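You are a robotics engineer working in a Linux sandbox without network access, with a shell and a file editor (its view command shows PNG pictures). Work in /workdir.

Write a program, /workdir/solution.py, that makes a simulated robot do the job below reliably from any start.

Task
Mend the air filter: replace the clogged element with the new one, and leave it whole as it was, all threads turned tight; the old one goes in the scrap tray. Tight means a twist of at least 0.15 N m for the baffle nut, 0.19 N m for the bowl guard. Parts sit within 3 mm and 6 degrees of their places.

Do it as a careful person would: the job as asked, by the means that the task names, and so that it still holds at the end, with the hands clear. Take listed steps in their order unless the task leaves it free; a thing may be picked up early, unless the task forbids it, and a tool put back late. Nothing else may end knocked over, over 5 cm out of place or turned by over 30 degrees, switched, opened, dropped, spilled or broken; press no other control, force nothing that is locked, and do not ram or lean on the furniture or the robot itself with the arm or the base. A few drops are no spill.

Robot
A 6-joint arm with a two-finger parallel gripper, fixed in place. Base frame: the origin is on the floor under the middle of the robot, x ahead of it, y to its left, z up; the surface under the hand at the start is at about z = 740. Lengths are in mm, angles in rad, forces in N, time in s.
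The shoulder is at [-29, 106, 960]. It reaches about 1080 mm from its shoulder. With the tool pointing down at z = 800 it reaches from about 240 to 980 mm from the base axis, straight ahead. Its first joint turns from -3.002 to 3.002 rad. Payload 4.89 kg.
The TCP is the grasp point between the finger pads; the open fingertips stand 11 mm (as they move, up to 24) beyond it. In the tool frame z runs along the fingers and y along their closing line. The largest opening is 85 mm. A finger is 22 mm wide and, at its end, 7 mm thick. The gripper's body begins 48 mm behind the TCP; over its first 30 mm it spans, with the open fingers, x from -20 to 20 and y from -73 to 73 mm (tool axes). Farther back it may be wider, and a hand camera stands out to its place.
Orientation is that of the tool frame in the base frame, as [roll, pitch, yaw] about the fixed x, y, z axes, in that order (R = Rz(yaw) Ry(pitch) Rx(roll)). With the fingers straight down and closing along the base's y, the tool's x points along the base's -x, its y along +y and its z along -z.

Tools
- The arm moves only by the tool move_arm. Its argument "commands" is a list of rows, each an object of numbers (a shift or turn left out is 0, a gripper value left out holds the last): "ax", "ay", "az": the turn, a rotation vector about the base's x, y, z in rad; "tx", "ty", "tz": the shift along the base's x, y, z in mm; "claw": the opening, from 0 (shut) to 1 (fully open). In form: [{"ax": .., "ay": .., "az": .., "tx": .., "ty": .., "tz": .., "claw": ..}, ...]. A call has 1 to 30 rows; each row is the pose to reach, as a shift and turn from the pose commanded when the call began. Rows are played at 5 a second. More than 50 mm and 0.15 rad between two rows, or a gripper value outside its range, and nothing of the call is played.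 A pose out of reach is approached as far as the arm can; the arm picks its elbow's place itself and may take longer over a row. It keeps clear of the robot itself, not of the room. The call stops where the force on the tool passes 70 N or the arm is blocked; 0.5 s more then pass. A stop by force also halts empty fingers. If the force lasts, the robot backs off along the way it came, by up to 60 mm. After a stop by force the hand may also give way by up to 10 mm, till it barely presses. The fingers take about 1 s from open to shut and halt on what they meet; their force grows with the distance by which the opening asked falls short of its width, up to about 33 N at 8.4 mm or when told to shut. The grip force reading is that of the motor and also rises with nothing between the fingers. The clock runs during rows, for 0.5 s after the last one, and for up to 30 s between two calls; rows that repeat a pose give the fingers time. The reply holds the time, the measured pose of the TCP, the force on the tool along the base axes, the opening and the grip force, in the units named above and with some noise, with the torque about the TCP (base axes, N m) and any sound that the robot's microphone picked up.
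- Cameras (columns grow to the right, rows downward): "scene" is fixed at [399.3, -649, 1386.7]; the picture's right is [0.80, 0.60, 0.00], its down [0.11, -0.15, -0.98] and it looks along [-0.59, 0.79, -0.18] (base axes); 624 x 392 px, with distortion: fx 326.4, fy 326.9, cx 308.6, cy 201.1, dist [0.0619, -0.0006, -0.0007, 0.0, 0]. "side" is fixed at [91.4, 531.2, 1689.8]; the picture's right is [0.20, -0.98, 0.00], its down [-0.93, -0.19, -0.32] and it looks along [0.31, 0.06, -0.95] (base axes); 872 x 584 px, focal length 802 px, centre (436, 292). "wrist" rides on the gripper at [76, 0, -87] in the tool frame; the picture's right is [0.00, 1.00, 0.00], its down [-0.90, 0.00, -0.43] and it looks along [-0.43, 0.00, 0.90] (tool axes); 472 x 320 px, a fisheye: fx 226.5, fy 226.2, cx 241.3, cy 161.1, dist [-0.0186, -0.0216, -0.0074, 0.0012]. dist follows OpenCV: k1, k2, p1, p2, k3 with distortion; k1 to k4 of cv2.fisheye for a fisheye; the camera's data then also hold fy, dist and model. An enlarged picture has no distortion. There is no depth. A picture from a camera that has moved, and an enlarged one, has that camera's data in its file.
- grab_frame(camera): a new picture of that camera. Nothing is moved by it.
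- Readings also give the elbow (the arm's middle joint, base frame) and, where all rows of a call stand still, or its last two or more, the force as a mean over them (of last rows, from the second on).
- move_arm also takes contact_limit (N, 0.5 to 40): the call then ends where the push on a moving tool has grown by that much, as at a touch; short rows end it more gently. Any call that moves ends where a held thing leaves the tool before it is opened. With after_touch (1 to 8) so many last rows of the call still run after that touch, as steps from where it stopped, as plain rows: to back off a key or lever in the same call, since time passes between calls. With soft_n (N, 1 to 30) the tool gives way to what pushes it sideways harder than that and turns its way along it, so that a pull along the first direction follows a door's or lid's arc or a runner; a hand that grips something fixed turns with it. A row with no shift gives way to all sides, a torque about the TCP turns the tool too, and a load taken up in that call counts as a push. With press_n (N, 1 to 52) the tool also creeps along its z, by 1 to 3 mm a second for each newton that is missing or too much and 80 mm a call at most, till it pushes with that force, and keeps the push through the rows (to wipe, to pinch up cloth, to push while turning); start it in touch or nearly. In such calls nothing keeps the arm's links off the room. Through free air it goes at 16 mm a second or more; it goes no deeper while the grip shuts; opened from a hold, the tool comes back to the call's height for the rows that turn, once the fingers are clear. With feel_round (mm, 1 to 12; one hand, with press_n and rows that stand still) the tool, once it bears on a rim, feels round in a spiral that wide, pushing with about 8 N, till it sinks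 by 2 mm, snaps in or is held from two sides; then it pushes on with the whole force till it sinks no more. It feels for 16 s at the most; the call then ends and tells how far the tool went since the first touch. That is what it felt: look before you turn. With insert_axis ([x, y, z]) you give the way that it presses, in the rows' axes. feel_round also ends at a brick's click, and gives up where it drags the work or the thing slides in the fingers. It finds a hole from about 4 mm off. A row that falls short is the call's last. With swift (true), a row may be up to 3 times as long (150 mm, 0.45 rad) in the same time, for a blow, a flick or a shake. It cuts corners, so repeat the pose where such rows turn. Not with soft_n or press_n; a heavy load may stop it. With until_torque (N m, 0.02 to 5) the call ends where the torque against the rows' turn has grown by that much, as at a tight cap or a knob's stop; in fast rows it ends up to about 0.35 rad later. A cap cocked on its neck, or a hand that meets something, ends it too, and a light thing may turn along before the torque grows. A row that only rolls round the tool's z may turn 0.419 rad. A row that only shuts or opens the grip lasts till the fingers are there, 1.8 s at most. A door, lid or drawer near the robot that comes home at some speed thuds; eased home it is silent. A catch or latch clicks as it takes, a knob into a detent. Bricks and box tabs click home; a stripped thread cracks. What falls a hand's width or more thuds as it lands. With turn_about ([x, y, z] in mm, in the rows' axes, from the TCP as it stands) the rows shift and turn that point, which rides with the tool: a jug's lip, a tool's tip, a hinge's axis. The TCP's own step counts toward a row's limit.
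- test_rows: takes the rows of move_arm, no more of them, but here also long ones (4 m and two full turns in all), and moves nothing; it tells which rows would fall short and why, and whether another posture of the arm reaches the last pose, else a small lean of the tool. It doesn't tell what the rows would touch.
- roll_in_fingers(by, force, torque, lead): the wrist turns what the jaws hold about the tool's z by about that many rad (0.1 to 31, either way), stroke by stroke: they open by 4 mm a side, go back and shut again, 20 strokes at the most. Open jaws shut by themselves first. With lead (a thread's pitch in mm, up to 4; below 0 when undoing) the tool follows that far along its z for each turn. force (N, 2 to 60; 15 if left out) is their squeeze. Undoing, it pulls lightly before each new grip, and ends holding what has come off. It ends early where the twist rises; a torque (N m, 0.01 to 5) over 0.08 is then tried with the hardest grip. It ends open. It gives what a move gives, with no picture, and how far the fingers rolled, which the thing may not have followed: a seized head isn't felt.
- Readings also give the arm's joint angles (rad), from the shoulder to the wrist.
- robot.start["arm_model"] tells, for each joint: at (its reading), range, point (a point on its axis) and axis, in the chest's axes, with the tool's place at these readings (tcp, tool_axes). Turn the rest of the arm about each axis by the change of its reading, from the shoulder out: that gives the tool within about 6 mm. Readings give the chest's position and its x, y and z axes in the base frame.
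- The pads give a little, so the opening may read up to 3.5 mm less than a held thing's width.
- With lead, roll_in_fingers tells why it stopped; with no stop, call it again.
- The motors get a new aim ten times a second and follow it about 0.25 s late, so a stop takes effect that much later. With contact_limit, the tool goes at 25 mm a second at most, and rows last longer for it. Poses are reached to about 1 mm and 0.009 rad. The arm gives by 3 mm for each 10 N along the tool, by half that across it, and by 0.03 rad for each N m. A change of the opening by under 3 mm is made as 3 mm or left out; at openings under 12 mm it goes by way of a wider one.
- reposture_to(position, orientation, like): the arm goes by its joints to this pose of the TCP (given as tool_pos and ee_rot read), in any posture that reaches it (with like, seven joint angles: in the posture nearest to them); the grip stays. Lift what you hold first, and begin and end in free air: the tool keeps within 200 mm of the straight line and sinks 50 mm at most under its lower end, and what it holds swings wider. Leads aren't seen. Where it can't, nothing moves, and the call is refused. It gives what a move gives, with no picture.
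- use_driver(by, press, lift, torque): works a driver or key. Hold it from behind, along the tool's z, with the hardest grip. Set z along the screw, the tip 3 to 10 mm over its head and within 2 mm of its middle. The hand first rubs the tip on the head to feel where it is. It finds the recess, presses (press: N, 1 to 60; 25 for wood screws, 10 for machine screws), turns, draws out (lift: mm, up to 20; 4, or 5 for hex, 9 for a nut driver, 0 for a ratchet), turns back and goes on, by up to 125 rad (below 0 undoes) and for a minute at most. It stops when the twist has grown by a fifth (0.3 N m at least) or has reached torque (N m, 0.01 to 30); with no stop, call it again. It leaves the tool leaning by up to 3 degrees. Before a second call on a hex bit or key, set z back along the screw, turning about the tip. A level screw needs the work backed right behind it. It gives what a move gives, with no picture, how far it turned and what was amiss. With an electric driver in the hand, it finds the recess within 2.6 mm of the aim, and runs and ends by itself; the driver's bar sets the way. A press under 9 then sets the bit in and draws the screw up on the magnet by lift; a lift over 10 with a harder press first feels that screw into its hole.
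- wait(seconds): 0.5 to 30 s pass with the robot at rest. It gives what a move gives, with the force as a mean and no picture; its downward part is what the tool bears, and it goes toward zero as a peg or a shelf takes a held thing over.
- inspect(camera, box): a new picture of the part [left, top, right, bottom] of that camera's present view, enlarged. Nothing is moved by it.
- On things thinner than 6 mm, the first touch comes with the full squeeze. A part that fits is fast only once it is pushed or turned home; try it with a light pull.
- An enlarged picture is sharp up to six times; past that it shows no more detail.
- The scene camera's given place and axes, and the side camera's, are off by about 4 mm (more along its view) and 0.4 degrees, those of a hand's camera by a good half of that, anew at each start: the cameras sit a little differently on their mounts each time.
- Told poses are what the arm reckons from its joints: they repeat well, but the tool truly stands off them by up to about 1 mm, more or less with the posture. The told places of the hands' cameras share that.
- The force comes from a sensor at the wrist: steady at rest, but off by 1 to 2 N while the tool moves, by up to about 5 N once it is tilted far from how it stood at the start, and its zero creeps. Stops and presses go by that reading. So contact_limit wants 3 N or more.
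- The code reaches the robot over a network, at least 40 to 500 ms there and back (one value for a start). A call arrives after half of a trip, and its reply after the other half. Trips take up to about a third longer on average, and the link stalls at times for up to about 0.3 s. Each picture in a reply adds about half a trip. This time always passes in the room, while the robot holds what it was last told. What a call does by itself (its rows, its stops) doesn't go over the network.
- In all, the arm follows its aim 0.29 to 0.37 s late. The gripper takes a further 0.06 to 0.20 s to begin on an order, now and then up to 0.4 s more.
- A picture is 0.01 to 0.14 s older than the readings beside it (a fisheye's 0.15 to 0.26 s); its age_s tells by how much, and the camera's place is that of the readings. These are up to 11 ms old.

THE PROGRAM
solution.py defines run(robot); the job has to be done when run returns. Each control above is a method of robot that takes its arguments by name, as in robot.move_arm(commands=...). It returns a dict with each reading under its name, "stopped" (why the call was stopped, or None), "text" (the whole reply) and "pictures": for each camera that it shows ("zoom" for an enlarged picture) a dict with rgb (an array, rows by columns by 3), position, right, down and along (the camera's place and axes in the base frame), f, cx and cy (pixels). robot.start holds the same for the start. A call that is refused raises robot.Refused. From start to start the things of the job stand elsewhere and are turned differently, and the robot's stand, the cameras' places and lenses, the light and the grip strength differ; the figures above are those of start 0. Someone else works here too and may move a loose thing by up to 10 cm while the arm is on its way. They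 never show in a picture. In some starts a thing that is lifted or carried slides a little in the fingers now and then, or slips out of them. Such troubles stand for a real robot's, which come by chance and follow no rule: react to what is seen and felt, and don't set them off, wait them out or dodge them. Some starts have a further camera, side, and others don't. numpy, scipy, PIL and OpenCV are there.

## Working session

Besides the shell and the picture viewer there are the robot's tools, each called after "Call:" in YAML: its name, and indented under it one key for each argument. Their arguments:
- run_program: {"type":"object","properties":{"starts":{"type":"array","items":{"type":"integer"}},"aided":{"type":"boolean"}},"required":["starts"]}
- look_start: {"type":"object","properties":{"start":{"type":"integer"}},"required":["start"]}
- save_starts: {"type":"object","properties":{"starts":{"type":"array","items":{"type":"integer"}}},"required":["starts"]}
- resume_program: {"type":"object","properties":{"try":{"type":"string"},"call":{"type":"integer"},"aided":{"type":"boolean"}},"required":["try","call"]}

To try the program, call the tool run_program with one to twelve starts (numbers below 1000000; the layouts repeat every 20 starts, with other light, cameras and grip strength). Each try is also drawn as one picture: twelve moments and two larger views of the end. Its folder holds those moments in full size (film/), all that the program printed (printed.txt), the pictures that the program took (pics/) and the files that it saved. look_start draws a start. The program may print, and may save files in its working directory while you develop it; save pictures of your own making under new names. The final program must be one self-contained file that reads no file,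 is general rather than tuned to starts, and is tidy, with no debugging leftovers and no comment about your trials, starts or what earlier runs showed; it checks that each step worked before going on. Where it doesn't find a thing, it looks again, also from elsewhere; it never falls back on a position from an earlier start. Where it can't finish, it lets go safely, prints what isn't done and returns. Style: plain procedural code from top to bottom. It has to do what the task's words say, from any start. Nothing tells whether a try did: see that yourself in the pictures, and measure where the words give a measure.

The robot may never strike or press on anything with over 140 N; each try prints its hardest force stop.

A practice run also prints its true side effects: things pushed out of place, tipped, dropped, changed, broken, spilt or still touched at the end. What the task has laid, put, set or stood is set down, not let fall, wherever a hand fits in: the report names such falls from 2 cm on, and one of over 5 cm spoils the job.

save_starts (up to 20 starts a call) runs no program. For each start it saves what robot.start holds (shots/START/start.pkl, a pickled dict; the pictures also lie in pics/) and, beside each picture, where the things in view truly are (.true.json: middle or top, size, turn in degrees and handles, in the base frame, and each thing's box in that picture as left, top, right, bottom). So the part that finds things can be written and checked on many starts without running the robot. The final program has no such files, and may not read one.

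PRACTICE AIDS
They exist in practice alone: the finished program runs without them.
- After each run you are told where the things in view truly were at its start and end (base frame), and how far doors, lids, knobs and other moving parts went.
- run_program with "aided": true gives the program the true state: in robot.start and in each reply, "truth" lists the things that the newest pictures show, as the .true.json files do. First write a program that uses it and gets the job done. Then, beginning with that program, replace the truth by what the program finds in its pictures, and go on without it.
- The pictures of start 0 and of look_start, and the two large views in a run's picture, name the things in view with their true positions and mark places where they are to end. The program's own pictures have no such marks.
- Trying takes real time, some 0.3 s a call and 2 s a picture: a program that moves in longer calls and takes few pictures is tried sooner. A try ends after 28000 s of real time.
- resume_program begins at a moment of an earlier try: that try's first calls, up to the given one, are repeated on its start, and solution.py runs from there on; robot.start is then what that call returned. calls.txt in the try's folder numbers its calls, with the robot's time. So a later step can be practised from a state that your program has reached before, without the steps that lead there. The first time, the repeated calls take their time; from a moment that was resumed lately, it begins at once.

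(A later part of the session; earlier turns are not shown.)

Call:
run_program:
  starts: [142,144,145,146,147,150,152,154,155,156,157,158]
  aided: true

```text
start 142: the program ran to its end; ended at 729 s after 113 calls; force stops 0; side effects: none; picture: runs/023_start142/film.png
truly, at the start (base frame, mm): swirl ring middle [357.0, 780.0, 788.0], turned -90.0 degrees; new element middle [274.0, 762.0, 757.0], turned -89.0 degrees; filter bowl middle [357.0, 780.0, 822.0], turned -90.0 degrees; bowl guard middle [357.0, 780.0, 817.0], turned -90.0 degrees; clogged element middle [357.0, 780.0, 809.0], turned -90.0 degrees; filter scrap top [297.0, 653.0, 744.0], turned -115.0 degrees; blue cloth middle [483.0, 209.0, 762.0], its own corners [[404.0, 268.0, 756.0], [462.0, 205.0, 741.0], [422.0, 150.0, 760.0], [570.0, 273.0, 741.0]], 26% lying open; scrap tray middle [297.0, 653.0, 755.0], turned -115.0 degrees
truly, at the end (base frame, mm): swirl ring middle [357.0, 780.0, 788.0], turned -90.0 degrees; new element middle [274.0, 762.0, 757.0], turned -89.0 degrees; filter bowl middle [192.0, 783.0, 778.0], turned -79.0 degrees; baffle nut middle [393.0, 675.0, 748.0], turned -33.0 degrees; bowl guard middle [449.0, 699.0, 779.0], turned -98.0 degrees; clogged element middle [357.0, 780.0, 809.0], turned -90.0 degrees; filter scrap top [297.0, 653.0, 744.0], turned -115.0 degrees; scrap tray middle [297.0, 653.0, 755.0], turned -115.0 degrees; air filter leaflet middle [646.0, 823.0, 873.0], turned -77.0 degrees; solenoid coil middle [377.0, 1063.0, 754.0], turned -90.0 degrees; solenoid coil middle [452.0, 1063.0, 754.0], turned -90.0 degrees; solenoid coil middle [492.0, 1153.0, 754.0], turned -90.0 degrees
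DROP baffle nut carry 2 frac 0.58 at [391. 680. 883.]
take off the baffle nut: the baffle nut has slipped out of the fingers
take off the baffle nut: the baffle nut has not come off its thread
take off the baffle nut: the baffle nut has not come off its thread
take off the baffle nut: the baffle nut has not come off its thread
take off the baffle nut: the baffle nut has not come off its thread
Not done: take off the baffle nut; scrap the clogged element; put on the new element; screw on the baffle nut; put on the bowl; screw on the bowl guard

start 144: the program ran to its end; ended at 990 s after 248 calls; force stops 0; side effects: none; picture: runs/023_start144/film.png
truly, at the start (base frame, mm): new element middle [486.0, 753.0, 757.0], turned 125.0 degrees; filter bowl middle [407.0, 730.0, 822.0], turned -90.0 degrees; bowl guard middle [407.0, 730.0, 817.0], turned -90.0 degrees; filter scrap top [438.0, 596.0, 744.0], turned -77.0 degrees
truly, at the end (base frame, mm): swirl ring middle [407.0, 730.0, 788.0], turned -90.0 degrees; new element middle [407.0, 730.0, 809.0], turned 157.0 degrees; filter bowl middle [407.0, 730.0, 822.0], turned -101.0 degrees; baffle nut middle [407.0, 730.0, 834.0], turned -109.0 degrees; bowl guard middle [407.0, 730.0, 817.0], turned -88.0 degrees; clogged element middle [438.0, 596.0, 761.0], turned -100.0 degrees; filter scrap top [438.0, 596.0, 744.0], turned -77.0 degrees; scrap tray middle [438.0, 596.0, 755.0], turned -77.0 degrees; air filter leaflet middle [701.0, 725.0, 873.0], turned -87.0 degrees; solenoid coil middle [427.0, 1013.0, 754.0], turned -90.0 degrees; solenoid coil middle [502.0, 1013.0, 754.0], turned -90.0 degrees; solenoid coil middle [542.0, 1103.0, 754.0], turned -90.0 degrees
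DROP filter bowl carry 6 frac 0.53 at [357. 691. 921.]
put on the bowl: the filter bowl has slipped out of the fingers
The filter is mended.

start 145: the program ran to its end; ended at 746 s after 127 calls; force stops 0; side effects: filter baffle on the floor; picture: runs/023_start145/film.png
truly, at the start (base frame, mm): swirl ring middle [357.0, 630.0, 788.0], turned -90.0 degrees; new element middle [388.0, 797.0, 757.0], turned 93.0 degrees; filter bowl middle [357.0, 630.0, 822.0], turned -90.0 degrees; bowl guard middle [357.0, 630.0, 817.0], turned -90.0 degrees; clogged element middle [357.0, 630.0, 809.0], turned -90.0 degrees; filter scrap top [390.0, 466.0, 744.0], turned -118.0 degrees
truly, at the end (base frame, mm): swirl ring middle [357.0, 630.0, 788.0], turned -90.0 degrees; new element middle [388.0, 797.0, 757.0], turned 93.0 degrees; filter bowl middle [462.0, 630.0, 778.0], turned -97.0 degrees; bowl guard middle [256.0, 630.0, 779.0], turned -80.0 degrees; clogged element middle [357.0, 630.0, 809.0], turned -90.0 degrees; filter scrap top [390.0, 466.0, 744.0], turned -118.0 degrees; scrap tray middle [390.0, 466.0, 755.0], turned -118.0 degrees; air filter leaflet middle [663.0, 613.0, 873.0], turned -83.0 degrees; solenoid coil middle [377.0, 913.0, 754.0], turned -90.0 degrees; solenoid coil middle [452.0, 913.0, 754.0], turned -90.0 degrees; solenoid coil middle [492.0, 1003.0, 754.0], turned -90.0 degrees
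DROP baffle nut carry 2 frac 0.13 at [351. 646. 882.]
take off the baffle nut: the baffle nut has slipped out of the fingers
take off the baffle nut: the baffle nut has not come off its thread
take off the baffle nut: the baffle nut has not come off its thread
take off the baffle nut: the baffle nut has not come off its thread
take off the baffle nut: the baffle nut has not come off its thread
Not done: take off the baffle nut; scrap the clogged element; put on the new element; screw on the baffle nut; put on the bowl; screw on the bowl guard

start 146: the program ran to its end; ended at 895 s after 186 calls; force stops 0; side effects: filter clogged was dropped, not set down; picture: runs/023_start146/film.png
truly, at the start (base frame, mm): swirl ring middle [357.0, 680.0, 788.0], turned -90.0 degrees; new element middle [238.0, 705.0, 757.0], turned -154.0 degrees; filter bowl middle [357.0, 680.0, 822.0], turned -90.0 degrees; bowl guard middle [357.0, 680.0, 817.0], turned -90.0 degrees; clogged element middle [357.0, 680.0, 809.0], turned -90.0 degrees; filter scrap top [364.0, 499.0, 744.0], turned -83.0 degrees; scrap tray middle [364.0, 499.0, 755.0], turned -83.0 degrees; air filter leaflet middle [591.0, 671.0, 873.0], turned -82.0 degrees
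truly, at the end (base frame, mm): swirl ring middle [357.0, 680.0, 788.0], turned -90.0 degrees; new element middle [357.0, 680.0, 809.0], turned -163.0 degrees; filter bowl middle [357.0, 680.0, 822.0], turned -90.0 degrees; baffle nut middle [357.0, 680.0, 834.0], turned -108.0 degrees; bowl guard middle [357.0, 680.0, 817.0], turned -87.0 degrees; clogged element middle [385.0, 572.0, 757.0], turned -90.0 degrees; filter scrap top [364.0, 499.0, 744.0], turned -83.0 degrees; air filter leaflet middle [591.0, 671.0, 873.0], turned -82.0 degrees; scrap tray middle [364.0, 499.0, 755.0], turned -83.0 degrees; solenoid coil middle [377.0, 963.0, 754.0], turned -90.0 degrees; solenoid coil middle [452.0, 963.0, 754.0], turned -90.0 degrees; solenoid coil middle [492.0, 1053.0, 754.0], turned -90.0 degrees
DROP clogged element carry 3 frac 0.79 at [386. 574. 893.]
scrap the clogged element: the clogged element has slipped out of the fingers
The filter is mended.

start 147: the program ran to its end; ended at 705 s after 122 calls; force stops 0; side effects: none; picture: runs/023_start147/film.png
truly, at the start (base frame, mm): swirl ring middle [407.0, 630.0, 788.0], turned -90.0 degrees; new element middle [494.0, 701.0, 757.0], turned 160.0 degrees; filter bowl middle [407.0, 630.0, 822.0], turned -90.0 degrees; bowl guard middle [407.0, 630.0, 817.0], turned -90.0 degrees; clogged element middle [407.0, 630.0, 809.0], turned -90.0 degrees; filter scrap top [457.0, 481.0, 744.0], turned -85.0 degrees
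truly, at the end (base frame, mm): swirl ring middle [407.0, 630.0, 788.0], turned -90.0 degrees; new element middle [494.0, 701.0, 757.0], turned 160.0 degrees; filter bowl middle [336.0, 735.0, 778.0], turned -81.0 degrees; baffle nut middle [344.0, 542.0, 748.0], turned 141.0 degrees; bowl guard middle [304.0, 631.0, 779.0], turned -81.0 degrees; clogged element middle [407.0, 630.0, 809.0], turned -90.0 degrees; filter scrap top [457.0, 481.0, 744.0], turned -85.0 degrees; scrap tray middle [457.0, 481.0, 755.0], turned -85.0 degrees; air filter leaflet middle [646.0, 607.0, 873.0], turned -94.0 degrees; solenoid coil middle [427.0, 913.0, 754.0], turned -90.0 degrees; solenoid coil middle [502.0, 913.0, 754.0], turned -90.0 degrees; solenoid coil middle [542.0, 1003.0, 754.0], turned -90.0 degrees
DROP baffle nut carry 2 frac 0.41 at [373. 589. 883.]
take off the baffle nut: the baffle nut has slipped out of the fingers
take off the baffle nut: the baffle nut has not come off its thread
take off the baffle nut: the baffle nut has not come off its thread
take off the baffle nut: the baffle nut has not come off its thread
take off the baffle nut: the baffle nut has not come off its thread
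Not done: take off the baffle nut; scrap the clogged element; put on the new element; screw on the baffle nut; put on the bowl; screw on the bowl guard

start 150: the program ran to its end; ended at 905 s after 191 calls; force stops 0; side effects: none; picture: runs/023_start150/film.png
truly, at the start (base frame, mm): new element middle [295.0, 511.0, 757.0], turned 160.0 degrees; filter bowl middle [357.0, 630.0, 822.0], turned -90.0 degrees; bowl guard middle [357.0, 630.0, 817.0], turned -90.0 degrees; clogged element middle [357.0, 630.0, 809.0], turned -90.0 degrees; filter scrap top [428.0, 767.0, 744.0], turned -73.0 degrees
truly, at the end (base frame, mm): swirl ring middle [357.0, 630.0, 788.0], turned -90.0 degrees; new element middle [357.0, 631.0, 809.0], turned 159.0 degrees; filter bowl middle [357.0, 631.0, 822.0], turned -34.0 degrees; baffle nut middle [357.0, 630.0, 834.0], turned -109.0 degrees; bowl guard middle [357.0, 630.0, 817.0], turned -84.0 degrees; clogged element middle [427.0, 766.0, 761.0], turned -91.0 degrees; filter scrap top [428.0, 767.0, 744.0], turned -73.0 degrees; scrap tray middle [428.0, 767.0, 755.0], turned -73.0 degrees; air filter leaflet middle [658.0, 652.0, 873.0], turned -86.0 degrees; solenoid coil middle [377.0, 913.0, 754.0], turned -90.0 degrees; solenoid coil middle [452.0, 913.0, 754.0], turned -90.0 degrees; solenoid coil middle [492.0, 1003.0, 754.0], turned -90.0 degrees
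DROP filter bowl carry 1 frac 0.41 at [314. 630. 921.]
take off the bowl: the filter bowl has slipped out of the fingers
The filter is mended.

start 152: the program ran to its end; ended at 1061 s after 291 calls; force stops 0; side effects: none; picture: runs/023_start152/film.png
truly, at the start (base frame, mm): new element middle [228.0, 840.0, 757.0], turned 115.0 degrees; filter bowl middle [357.0, 780.0, 822.0], turned -90.0 degrees; bowl guard middle [357.0, 780.0, 817.0], turned -90.0 degrees; clogged element middle [357.0, 780.0, 809.0], turned -90.0 degrees; filter scrap top [325.0, 604.0, 744.0], turned -95.0 degrees
truly, at the end (base frame, mm): swirl ring middle [357.0, 780.0, 788.0], turned -90.0 degrees; new element middle [357.0, 780.0, 809.0], turned 61.0 degrees; filter bowl middle [357.0, 780.0, 822.0], turned -90.0 degrees; baffle nut middle [357.0, 780.0, 834.0], turned -104.0 degrees; bowl guard middle [357.0, 780.0, 817.0], turned -88.0 degrees; clogged element middle [325.0, 604.0, 761.0], turned -92.0 degrees; filter scrap top [325.0, 604.0, 744.0], turned -95.0 degrees; scrap tray middle [325.0, 604.0, 755.0], turned -95.0 degrees; air filter leaflet middle [606.0, 784.0, 873.0], turned -84.0 degrees; solenoid coil middle [377.0, 1063.0, 754.0], turned -90.0 degrees; solenoid coil middle [452.0, 1063.0, 754.0], turned -90.0 degrees; solenoid coil middle [492.0, 1153.0, 754.0], turned -90.0 degrees
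DROP new element carry 4 frac 0.26 at [255. 876. 799.]
put on the new element: the new element has slipped out of the fingers
The filter is mended.

start 154: the program ran to its end; ended at 372 s after 148 calls; force stops 0; side effects: none; picture: runs/023_start154/film.png
truly, at the start (base frame, mm): swirl ring middle [357.0, 780.0, 788.0], turned -90.0 degrees; new element middle [252.0, 755.0, 757.0], turned -133.0 degrees; filter bowl middle [357.0, 780.0, 822.0], turned -90.0 degrees; bowl guard middle [357.0, 780.0, 817.0], turned -90.0 degrees; clogged element middle [357.0, 780.0, 809.0], turned -90.0 degrees; filter scrap top [342.0, 633.0, 744.0], turned -74.0 degrees
truly, at the end (base frame, mm): swirl ring middle [357.0, 780.0, 788.0], turned -90.0 degrees; new element middle [244.0, 757.0, 757.0], turned -145.0 degrees; filter bowl middle [273.0, 714.0, 761.0], turned 23.0 degrees; baffle nut middle [357.0, 780.0, 834.0], turned -90.0 degrees; bowl guard middle [205.0, 681.0, 779.0], turned -80.0 degrees; clogged element middle [357.0, 780.0, 809.0], turned -90.0 degrees; filter scrap top [343.0, 632.0, 744.0], turned -73.0 degrees; scrap tray middle [343.0, 632.0, 755.0], turned -73.0 degrees; air filter leaflet middle [580.0, 771.0, 873.0], turned -86.0 degrees; solenoid coil middle [377.0, 1063.0, 754.0], turned -90.0 degrees; solenoid coil middle [452.0, 1063.0, 754.0], turned -90.0 degrees
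DROP filter bowl carry 1 frac 0.40 at [284. 784. 921.]
take off the bowl: the filter bowl has slipped out of the fingers
take off the bowl: the fingers met something on their way to the filter bowl
take off the bowl: the fingers met something on their way to the filter bowl
take off the bowl: the fingers met something on their way to the filter bowl
take off the bowl: the fingers met something on their way to the filter bowl
Not done: take off the bowl; take off the baffle nut; scrap the clogged element; put on the new element; screw on the baffle nut; put on the bowl; screw on the bowl guard

start 155: the program ran to its end; ended at 800 s after 168 calls; force stops 0; side effects: none; picture: runs/023_start155/film.png
truly, at the start (base frame, mm): swirl ring middle [580.0, -557.0, 788.0], turned -180.0 degrees; new element middle [719.0, -538.0, 757.0], turned -174.0 degrees; filter bowl middle [580.0, -557.0, 822.0], turned -180.0 degrees; bowl guard middle [580.0, -557.0, 817.0], turned 180.0 degrees; clogged element middle [580.0, -557.0, 809.0], turned -180.0 degrees; filter scrap top [419.0, -457.0, 744.0], turned -168.0 degrees; scrap tray middle [419.0, -457.0, 755.0], turned -168.0 degrees
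truly, at the end (base frame, mm): swirl ring middle [580.0, -557.0, 788.0], turned -180.0 degrees; new element middle [580.0, -556.0, 809.0], turned 178.0 degrees; filter bowl middle [540.0, -639.0, 778.0], turned -176.0 degrees; baffle nut middle [379.0, -538.0, 748.0], turned 177.0 degrees; bowl guard middle [579.0, -453.0, 779.0], turned -173.0 degrees; clogged element middle [419.0, -457.0, 761.0], turned 176.0 degrees; filter scrap top [419.0, -457.0, 744.0], turned -168.0 degrees; scrap tray middle [419.0, -457.0, 755.0], turned -168.0 degrees; air filter leaflet middle [568.0, -832.0, 873.0], turned -169.0 degrees; solenoid coil middle [863.0, -577.0, 754.0], turned -180.0 degrees; solenoid coil middle [863.0, -652.0, 754.0], turned -180.0 degrees; solenoid coil middle [953.0, -692.0, 754.0], turned -180.0 degrees
take off the bowl: the filter bowl has slipped out of the fingers
DROP baffle nut carry 5 frac 0.12 at [ 473. -583.  882.]
screw on the baffle nut: the baffle nut has slipped out of the fingers
screw on the baffle nut: the baffle nut has not come off its thread
screw on the baffle nut: the baffle nut has not come off its thread
screw on the baffle nut: the baffle nut has not come off its thread
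screw on the baffle nut: the baffle nut has not come off its thread
Not done: screw on the baffle nut; put on the bowl; screw on the bowl guard

start 156: the program ran to its end; ended at 382 s after 145 calls; force stops 0; side effects: none; picture: runs/023_start156/film.png
truly, at the start (base frame, mm): new element middle [198.0, 635.0, 757.0], turned -155.0 degrees; filter bowl middle [357.0, 580.0, 822.0], turned -90.0 degrees; bowl guard middle [357.0, 580.0, 817.0], turned -90.0 degrees; clogged element middle [357.0, 580.0, 809.0], turned -90.0 degrees; filter scrap top [363.0, 395.0, 744.0], turned -94.0 degrees; blue cloth middle [483.0, 9.0, 762.0], its own corners [[404.0, 68.0, 756.0], [462.0, 5.0, 741.0], [422.0, -50.0, 760.0], [570.0, 73.0, 741.0]], 26% lying open; scrap tray middle [363.0, 395.0, 755.0], turned -94.0 degrees
truly, at the end (base frame, mm): swirl ring middle [357.0, 580.0, 788.0], turned -90.0 degrees; new element middle [198.0, 635.0, 757.0], turned -155.0 degrees; filter bowl middle [357.0, 580.0, 822.0], turned -90.0 degrees; baffle nut middle [357.0, 580.0, 834.0], turned -90.0 degrees; bowl guard middle [463.0, 825.0, 766.0], turned 95.0 degrees; clogged element middle [357.0, 580.0, 809.0], turned -90.0 degrees; filter scrap top [363.0, 395.0, 744.0], turned -94.0 degrees; solenoid coil middle [452.0, 864.0, 754.0], turned -89.0 degrees; solenoid coil middle [377.0, 863.0, 754.0], turned -90.0 degrees; solenoid coil middle [492.0, 953.0, 754.0], turned -90.0 degrees; silencer middle [582.0, 958.0, 769.0], turned -90.0 degrees; silencer middle [582.0, 1008.0, 769.0], turned -90.0 degrees; red valve middle [492.0, 1048.0, 773.0], turned -90.0 degrees; black gasket middle [582.0, 1068.0, 756.0], turned -90.0 degrees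; blue valve middle [492.0, 1133.0, 773.0], turned -90.0 degrees; air filter leaflet middle [653.0, 552.0, 873.0], turned -87.0 degrees
DROP bowl guard carry 0 frac 0.84 at [443. 579. 947.]
take off the bowl guard: the bowl guard has slipped out of the fingers
take off the bowl guard: the fingers met something on their way to the bowl guard
take off the bowl guard: the fingers met something on their way to the bowl guard
take off the bowl guard: the fingers met something on their way to the bowl guard
take off the bowl guard: the fingers met something on their way to the bowl guard
Not done: take off the bowl guard; take off the bowl; take off the baffle nut; scrap the clogged element; put on the new element; screw on the baffle nut; put on the bowl; screw on the bowl guard

start 157: the program ran to its end; ended at 1187 s after 300 calls; force stops 0; side effects: none; picture: runs/023_start157/film.png
truly, at the start (base frame, mm): swirl ring middle [407.0, 730.0, 788.0], turned -90.0 degrees; new element middle [383.0, 896.0, 757.0], turned -153.0 degrees; filter bowl middle [407.0, 730.0, 822.0], turned -90.0 degrees; bowl guard middle [407.0, 730.0, 817.0], turned -90.0 degrees; clogged element middle [407.0, 730.0, 809.0], turned -90.0 degrees; filter scrap top [292.0, 651.0, 744.0], turned -100.0 degrees; blue cloth middle [533.0, 159.0, 762.0], its own corners [[454.0, 218.0, 756.0], [512.0, 155.0, 741.0], [472.0, 100.0, 760.0], [620.0, 223.0, 741.0]], 26% lying open
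truly, at the end (base frame, mm): swirl ring middle [407.0, 730.0, 788.0], turned -90.0 degrees; new element middle [407.0, 730.0, 809.0], turned -159.0 degrees; filter bowl middle [407.0, 730.0, 822.0], turned -80.0 degrees; baffle nut middle [407.0, 730.0, 834.0], turned -111.0 degrees; bowl guard middle [407.0, 730.0, 817.0], turned -81.0 degrees; clogged element middle [292.0, 651.0, 761.0], turned -87.0 degrees; filter scrap top [292.0, 651.0, 744.0], turned -100.0 degrees; scrap tray middle [292.0, 651.0, 755.0], turned -100.0 degrees; air filter leaflet middle [621.0, 763.0, 873.0], turned -94.0 degrees; solenoid coil middle [427.0, 1013.0, 754.0], turned -90.0 degrees; solenoid coil middle [502.0, 1013.0, 754.0], turned -90.0 degrees; solenoid coil middle [542.0, 1103.0, 754.0], turned -90.0 degrees
DROP filter bowl carry 7 frac 0.06 at [314. 771. 921.]
put on the bowl: the filter bowl has slipped out of the fingers
The filter is mended.

start 158: the program ran to its end; ended at 904 s after 192 calls; force stops 0; side effects: none; picture: runs/023_start158/film.png
truly, at the start (base frame, mm): swirl ring middle [357.0, 780.0, 788.0], turned -90.0 degrees; new element middle [215.0, 796.0, 757.0], turned -164.0 degrees; filter bowl middle [357.0, 780.0, 822.0], turned -90.0 degrees; bowl guard middle [357.0, 780.0, 817.0], turned -90.0 degrees; clogged element middle [357.0, 780.0, 809.0], turned -90.0 degrees; filter scrap top [361.0, 616.0, 744.0], turned -90.0 degrees; scrap tray middle [361.0, 616.0, 755.0], turned -90.0 degrees
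truly, at the end (base frame, mm): swirl ring middle [357.0, 780.0, 788.0], turned -90.0 degrees; new element middle [357.0, 780.0, 809.0], turned -174.0 degrees; filter bowl middle [357.0, 780.0, 822.0], turned -96.0 degrees; baffle nut middle [357.0, 780.0, 834.0], turned -95.0 degrees; bowl guard middle [357.0, 780.0, 817.0], turned -47.0 degrees; clogged element middle [363.0, 615.0, 761.0], turned -95.0 degrees; filter scrap top [361.0, 616.0, 744.0], turned -90.0 degrees; scrap tray middle [361.0, 616.0, 755.0], turned -90.0 degrees; air filter leaflet middle [653.0, 768.0, 873.0], turned -100.0 degrees; solenoid coil middle [377.0, 1063.0, 754.0], turned -90.0 degrees; solenoid coil middle [452.0, 1063.0, 754.0], turned -90.0 degrees; solenoid coil middle [492.0, 1153.0, 754.0], turned -90.0 degrees
DROP bowl guard carry 0 frac 0.70 at [283. 736. 947.]
take off the bowl guard: the bowl guard has slipped out of the fingers
The filter is mended.
```

```bash
cd /workdir; for s in 142 145 147 155; do grep -A14 "DROP" runs/023_start$s/log.txt | grep -E "SEE" | cut -c1-200 | head -4; done; echo; grep -A22 DROP runs/023_start146/log.txt | cut -c1-200; echo; grep -B12 -A25 "PRINT take off the bowl: the filter bowl has sl" runs/023_start155/log.txt | cut -c1-250
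```

```text
 467.3    SEE022 measure<on_filter<take_off baffle nut NO [354.5 772.4 826.8] d [-2.6 -8.3 -3.2] m [0.65 0.56 0.53] err [-38.5  97.4  86.8]
 470.4    SEE023 measure<on_filter<take_off baffle nut OK [361.3 774.1 825. ] d [ 4.1 -6.6 -5. ] m [0.68 0.64 0.59] err [-31.7  99.1  85. ]
 471.5    SEE022 measure<spot_part<look_round new element NO [484.3 647.3 740. ] d [1.3 2.3 0. ] m [0.44 0.71 0.45] err [  96.3 -149.7    0. ]
 471.5    SEE023 measure<spot_part<look_round new element NO [338.7 657.  740. ] d [ 2.7 -0.   0. ] m [0.4  0.15 0.12] err [ -49.3 -140.     0. ]
 471.5    SEE024 measure<spot_part<look_round new element NO [337.8 591.3 740. ] d [1.8 6.3 0. ] m [0.35 0.24 0.52] err [ -50.2 -205.7    0. ]
 475.5    SEE025 measure<on_filter<take_off baffle nut NO [353.  621.4 828.9] d [-3.9 -8.9 -1.1] m [0.58 0.6  0.53] err [450.  -81.6 824.9]
 464.4    SEE022 measure<spot_part<look_round new element NO [334.5 765.8 740. ] d [-4.5  6.8  0. ] m [0.36 0.76 0.45] err [-159.5   64.8    0. ]
 464.4    SEE023 measure<spot_part<look_round new element NO [387.6 657.1 740. ] d [3.6 0.1 0. ] m [0.35 0.16 0.15] err [-106.4  -43.9    0. ]
 464.4    SEE024 measure<spot_part<look_round new element NO [385.2 591.6 740. ] d [1.2 6.6 0. ] m [0.38 0.21 0.43] err [-108.8 -109.4    0. ]
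 468.4    SEE025 measure<on_filter<take_off baffle nut OK [402.9 623.7 824.9] d [-3.7 -6.6 -5.1] m [0.7  0.64 0.56] err [58.9 81.7 84.9]
 566.6    SEE038 measure<on_filter<put_on baffle nut OK [ 574.  -550.5  824.4] d [-5.3  6.1 -5.6] m [0.71 0.63 0.58] err [195.  -12.5  84.4]

 487.9 PRINT DROP clogged element carry 3 frac 0.79 at [386. 574. 893.]
 489.7 #85 move move<travel<scrap_old_element {'n': 5, 'miss': [0.1, 0.1, -0.1]} [392.2, 550.6, 893.7] [3.141, -0.003, -2.093] F [0.1, 1.0, 0.3] Tz 0.0 gap 47.2  
 491.6 #86 move set_claw<move<travel {'n': 1, 'claw': 0} [392.1, 550.6, 893.7] [3.141, -0.003, -2.093] F [0.2, 0.9, 0.4] Tz 0.01 gap 0.0  
 491.6 PRINT scrap the clogged element: the clogged element has slipped out of the fingers
 493.4 #87 move set_claw<free_the_hand<run {'n': 1, 'claw': 0.1} [392.1, 550.6, 893.7] [3.141, -0.003, -2.093] F [0.2, 0.8, 0.3] Tz 0.01 gap 8.0  
 495.1 #88 move move<move<free_the_hand {'n': 4, 'miss': [-0.1, -0.1, 0.4]} [392.0, 550.5, 930.4] [-3.14, 0.0, -2.093] F [-0.1, 0.2, 0.2] Tz -0.02 gap 8.0  
 497.3 #89 move move<move<travel {'n': 7, 'miss': [-0.1, -0.0, -0.4]} [357.8, 680.0, 885.6] [3.14, 0.003, -1.981] F [0.4, 0.7, 0.5] Tz 0.0 gap 8.0  
 497.3    SEE023 measure<on_filter<scrap_old_element clogged element NO [355.1 672.  801.7] d [-2.8 -8.   5.7] m [0.47 0.2  0.74] err [-29.9 100.   61.7]
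 500.7 #91 move move<move<travel {'n': 11, 'miss': [-0.1, -0.0, -0.1]} [357.8, 680.0, 885.9] [3.14, 0.004, -1.086] F [0.2, 0.5, 0.9] Tz 0.01 gap 8.0  
 500.7    SEE024 measure<on_filter<scrap_old_element clogged element NO [361.4 672.2 801. ] d [ 3.5 -7.9  5. ] m [0.47 0.2  0.76] err [-23.6 100.2  61. ]
 506.0 #93 move move<move<travel {'n': 20, 'miss': [-0.3, -0.5, -0.3]} [357.6, 679.5, 885.7] [3.14, 0.004, -2.883] F [0.9, 0.5, 0.6] Tz -0.01 gap 8.0  
 506.0    SEE025 measure<on_filter<scrap_old_element clogged element NO [349.5 679.1 801.3] d [-8.4 -1.   5.3] m [0.27 0.27 0.76] err [-35.5 107.1  61.3]
 509.6 #95 move move<move<travel {'n': 12, 'miss': [0.4, -0.1, 0.1]} [334.2, 625.0, 1040.1] [-3.137, 0.0, -1.984] F [0.7, 0.0, 0.4] Tz 0.0 gap 8.0  
 509.6    WIDE026 #96 old_element_in_tray<scrap_old_element<run
 511.5 #97 move move<move<travel {'n': 3, 'miss': [0.4, -0.1, 0.1]} [334.2, 625.0, 1040.1] [-3.137, 0.0, -1.984] F [0.3, 0.0, 0.3] Tz 0.0 gap 8.0  
 511.5    WIDE027 #98 look_round<put_on<run
 511.5 #99 test None every row is in reach
 514.8 #100 move set_claw<pick_up<fetch {'n': 1, 'claw': 0.55} [334.2, 625.0, 1040.1] [-3.137, 0.0, -1.984] F [0.3, -0.2, 0.3] Tz -0.01 gap 46.8  
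 517.5 #101 move move<move<travel {'n': 9, 'miss': [-0.2, 0.2, -0.1]} [238.6, 706.1, 854.9] [-3.138, -0.002, -1.819] F [0.8, 0.6, 0.7] Tz 0.01 gap 46.8  
 519.9 #102 move move<move<travel {'contact_limit': 10, 'n': 8, 'miss': [0.1, 0.4, 0.3]} [238.9, 706.3, 829.3] [-3.138, -0.002, -1.819] F [0.5, 1.2, 0.8] Tz 0.0 gap 46.8  
 519.9    SEE028 measure<pick_up<fetch new element OK [239.4 705.6 740. ] d [ 0.6 -0.2  0. ] m [0.91 0.88 0.81] err [1.4 0.6 0. ]
 521.7 #104 move move<move<pick_up {'n': 3, 'miss': [0.5, -0.0, -0.2]} [239.9, 705.6, 813.8] [-3.138, -0.002, -1.819] F [0.4, 1.1, 0.1] Tz 0.01 gap 46.8  
 524.5 #105 move move<move<pick_up {'contact_limit': 5, 'n': 10, 'miss': [-0.4, 0.2, 0.4]} [239.0, 705.8, 774.4] [-3.138, -0.002, -1.819] F [0.1, 0.9, 0.9] Tz 0.0 gap 46.8  

 202.0    SEE015 measure<take_off<run bowl guard OK [ 578.2 -452.9  740. ] d [-0.8  0.1  0. ] m [0.76 0.76 0.73] err [-0.8  0.1  0. ]
 204.7 #43 move move<move<travel {'n': 8, 'miss': [-0.1, -0.0, 0.0]} [538.3, -512.7, 1040.0] [3.142, 0.005, 2.318] F [0.0, -0.3, -0.6] Tz -0.02 gap 77.2  
 204.7    WIDE016 #44 look_round<take_off<run
 207.4 #45 move move<move<travel {'n': 6, 'miss': [0.1, 0.0, -0.1]} [579.4, -556.5, 919.9] [3.142, 0.005, 2.318] F [-0.2, 0.3, -1.6] Tz -0.02 gap 77.2  
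 207.4    SEE017 measure<on_filter<take_off filter bowl OK [ 578.2 -556.3  784.8] d [-1.1  0.3 -3.2] m [0.67 0.81 0.66] err [-0.8  0.7  0.8]
 209.2 #47 move set_claw<reach_down<lift_off {'n': 1, 'claw': 0.75} [579.4, -556.5, 920.0] [3.142, 0.005, 2.318] F [-0.2, 0.1, -1.6] Tz -0.02 gap 64.0  
 213.3 #48 move move<move<reach_down {'contact_limit': 6, 'n': 17, 'miss': [0.3, -0.1, 0.1]} [579.6, -556.6, 848.1] [3.142, 0.005, 2.318] F [0.8, -0.4, -0.3] Tz -0.02 gap 64.0  
 215.5 #49 move set_claw<close_on<lift_off {'n': 1, 'claw': 0} [578.9, -557.3, 848.4] [3.14, 0.005, 2.318] F [1.1, -0.6, -0.4] Tz 0.0 gap 39.2  
 219.7 #50 move move<move<lift_off {'contact_limit': 15, 'n': 17, 'miss': [-0.6, -0.3, -0.2]} [578.8, -556.9, 920.8] [3.142, 0.005, 2.318] F [1.0, -0.9, -1.4] Tz -0.02 gap 39.2  
 221.7 #51 move move<move<travel {'n': 6, 'miss': [-0.3, 0.1, 0.4]} [518.7, -653.9, 921.4] [3.14, 0.003, 2.182] F [0.7, -0.5, -1.3] Tz 0.01 gap 39.2  
 225.8 #52 move move<move<travel {'contact_limit': 10, 'n': 17, 'miss': [0.0, -0.1, 0.1]} [519.0, -654.1, 849.1] [3.14, 0.001, 2.182] F [0.8, 0.0, -0.7] Tz -0.02 gap 39.2  
 227.6 #53 move move<move<set_down {'contact_limit': 5, 'n': 9, 'miss': [1.1, 0.0, 18.9]} [520.1, -654.0, 836.9] [3.136, 0.002, 2.182] F [1.2, -0.4, 6.3] Tz -0.02 gap 9.6  STOP stopped in row 6: the held thing left the tool; the commanded pose is 
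 227.6 PRINT take off the bowl: the filter bowl has slipped out of the fingers
 229.4 #54 move set_claw<free_the_hand<run {'n': 1, 'claw': 0.21294117647058824} [520.1, -653.9, 836.9] [3.136, 0.002, 2.184] F [0.7, -0.1, -1.2] Tz -0.04 gap 18.4  
 231.2      TRUTH moved filter bowl [540.0, -639.0, 778.0] tilt 0
 231.2 #55 move move<move<free_the_hand {'n': 5, 'miss': [-0.4, 0.3, -2.5]} [519.7, -653.7, 927.5] [-3.138, 0.0, 2.183] F [0.6, -0.2, -1.4] Tz -0.01 gap 18.4  
 233.6 #56 move move<move<travel {'n': 8, 'miss': [-1.0, -0.0, -2.0]} [537.4, -512.7, 1038.0] [-3.136, 0.003, 2.318] F [-0.6, -0.9, -0.5] Tz -0.02 gap 18.4  
 233.6    WIDE018 #57 look_round<take_off<run
 236.4 #58 move move<move<travel {'n': 6, 'miss': [-0.3, 0.0, -1.1]} [579.0, -556.5, 918.9] [-3.136, 0.003, 2.318] F [0.2, -1.5, -1.0] Tz 0.0 gap 18.4  
 236.4    SEE019 measure<on_filter<take_off filter bowl NO [ 576.2 -553.3  776.3] d [ -3.1   3.3 -11.7] m [0.13 0.77 0.18] err [36.2 85.7 36.3]
 239.9 #60 move move<move<travel {'n': 12, 'miss': [-0.1, 0.0, -1.1]} [579.2, -556.5, 918.9] [-3.141, -0.001, -3.06] F [1.2, -0.6, -0.4] Tz 0.0 gap 18.4  
 239.9    SEE020 measure<on_filter<take_off filter bowl NO [ 568.3 -557.3  791.4] d [-11.   -0.7   3.4] m [0.16 0.66 0.39] err [28.3 81.7 51.4]
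 245.2 #62 move move<move<travel {'n': 21, 'miss': [-0.0, -0.1, -0.6]} [579.3, -556.6, 919.4] [-3.136, -0.002, 1.423] F [-0.5, -0.5, -0.7] Tz 0.0 gap 18.4  
 245.2    SEE021 measure<on_filter<take_off filter bowl NO [ 581.3 -545.8  791.4] d [ 2.  10.7  3.4] m [0.13 0.6  0.38] err [41.3 93.2 51.4]
 248.7 #64 move move<move<travel {'n': 12, 'miss': [0.0, -0.0, -0.9]} [538.4, -512.7, 1039.1] [3.14, -0.004, 2.318] F [0.4, -1.4, -0.6] Tz -0.03 gap 18.4  
 248.7    WIDE022 #65 search<stand_up<take_off
 248.7    SEE023 measure<spot_part<search filter bowl OK [ 539.4 -636.7  740. ] d [ 2.4 -0.7  0. ] m [0.69 0.78 0.71] err [-0.6  2.3  0. ]
 250.9 #67 move move<move<travel {'n': 3, 'miss': [0.1, -0.3, 0.3]} [538.5, -513.0, 1040.3] [3.14, -0.004, 2.318] F [0.1, -1.0, -1.1] Tz -0.02 gap 18.4  
 250.9    WIDE024 #68 look_round<take_off<run
 254.2 #69 move move<move<travel {'n': 7, 'miss': [0.1, 0.0, -0.5]} [579.4, -556.5, 901.5] [3.14, -0.004, 2.318] F [0.4, -0.5, -0.5] Tz -0.01 gap 18.4  
 254.2    SEE025 measure<on_filter<take_off baffle nut OK [ 579.2 -556.5  825.7] d [-0.1  0.  -4.3] m [0.85 0.77 0.8 ] err [-0.8  0.5 -0.3]
 255.9 #71 move set_claw<reach_down<lift_off {'n': 1, 'claw': 0.55} [579.4, -556.4, 901.6] [3.14, -0.004, 2.318] F [0.6, -0.5, -0.3] Tz -0.01 gap 47.2  
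 259.0 #72 move move<move<reach_down {'contact_limit': 6, 'n': 12, 'miss': [0.2, -0.1, -0.2]} [579.5, -556.6, 855.3] [3.14, -0.004, 2.318] F [1.2, -1.1, -1.1] Tz 0.0 gap 47.2  
 328.3 #73 roll roll<lift_off<take_off {'by': -30, 'lead': -1, 'force': 40} [578.8, -557.2, 858.4] [-3.126, -0.003, -1.524] F [0.8, -1.0, -0.4] Tz -0.02 gap 35.6 {'fingers rolled': -15.01} 
 392.5 #74 roll roll<lift_off<take_off {'by': -30, 'lead': -1, 'force': 40} [579.2, -557.0, 860.3] [-3.14, 0.005, -1.534] F [0.0, -0.5, -0.7] Tz 0.01 gap 35.6 {'fingers rolled': -12.566} 
 454.1      TRUTH moved baffle nut [580.0, -557.0, 845.0] tilt 0
 454.1 #75 roll roll<lift_off<take_off {'by': -30, 'lead': -1, 'force': 40} [579.8, -557.5, 867.0] [3.128, 0.007, -1.529] F [0.9, -0.6, -1.1] Tz -0.01 gap 24.0 {'fingers rolled': -12.566} STOP it has come off its thread and is still held
 455.1 #76 move set_claw<close_on<lift_off {'n': 1, 'claw': 0} [579.8, -557.4, 867.0] [3.128, 0.007, -1.529] F [0.2, -0.5, -0.9] Tz -0.01 gap 24.0  
```

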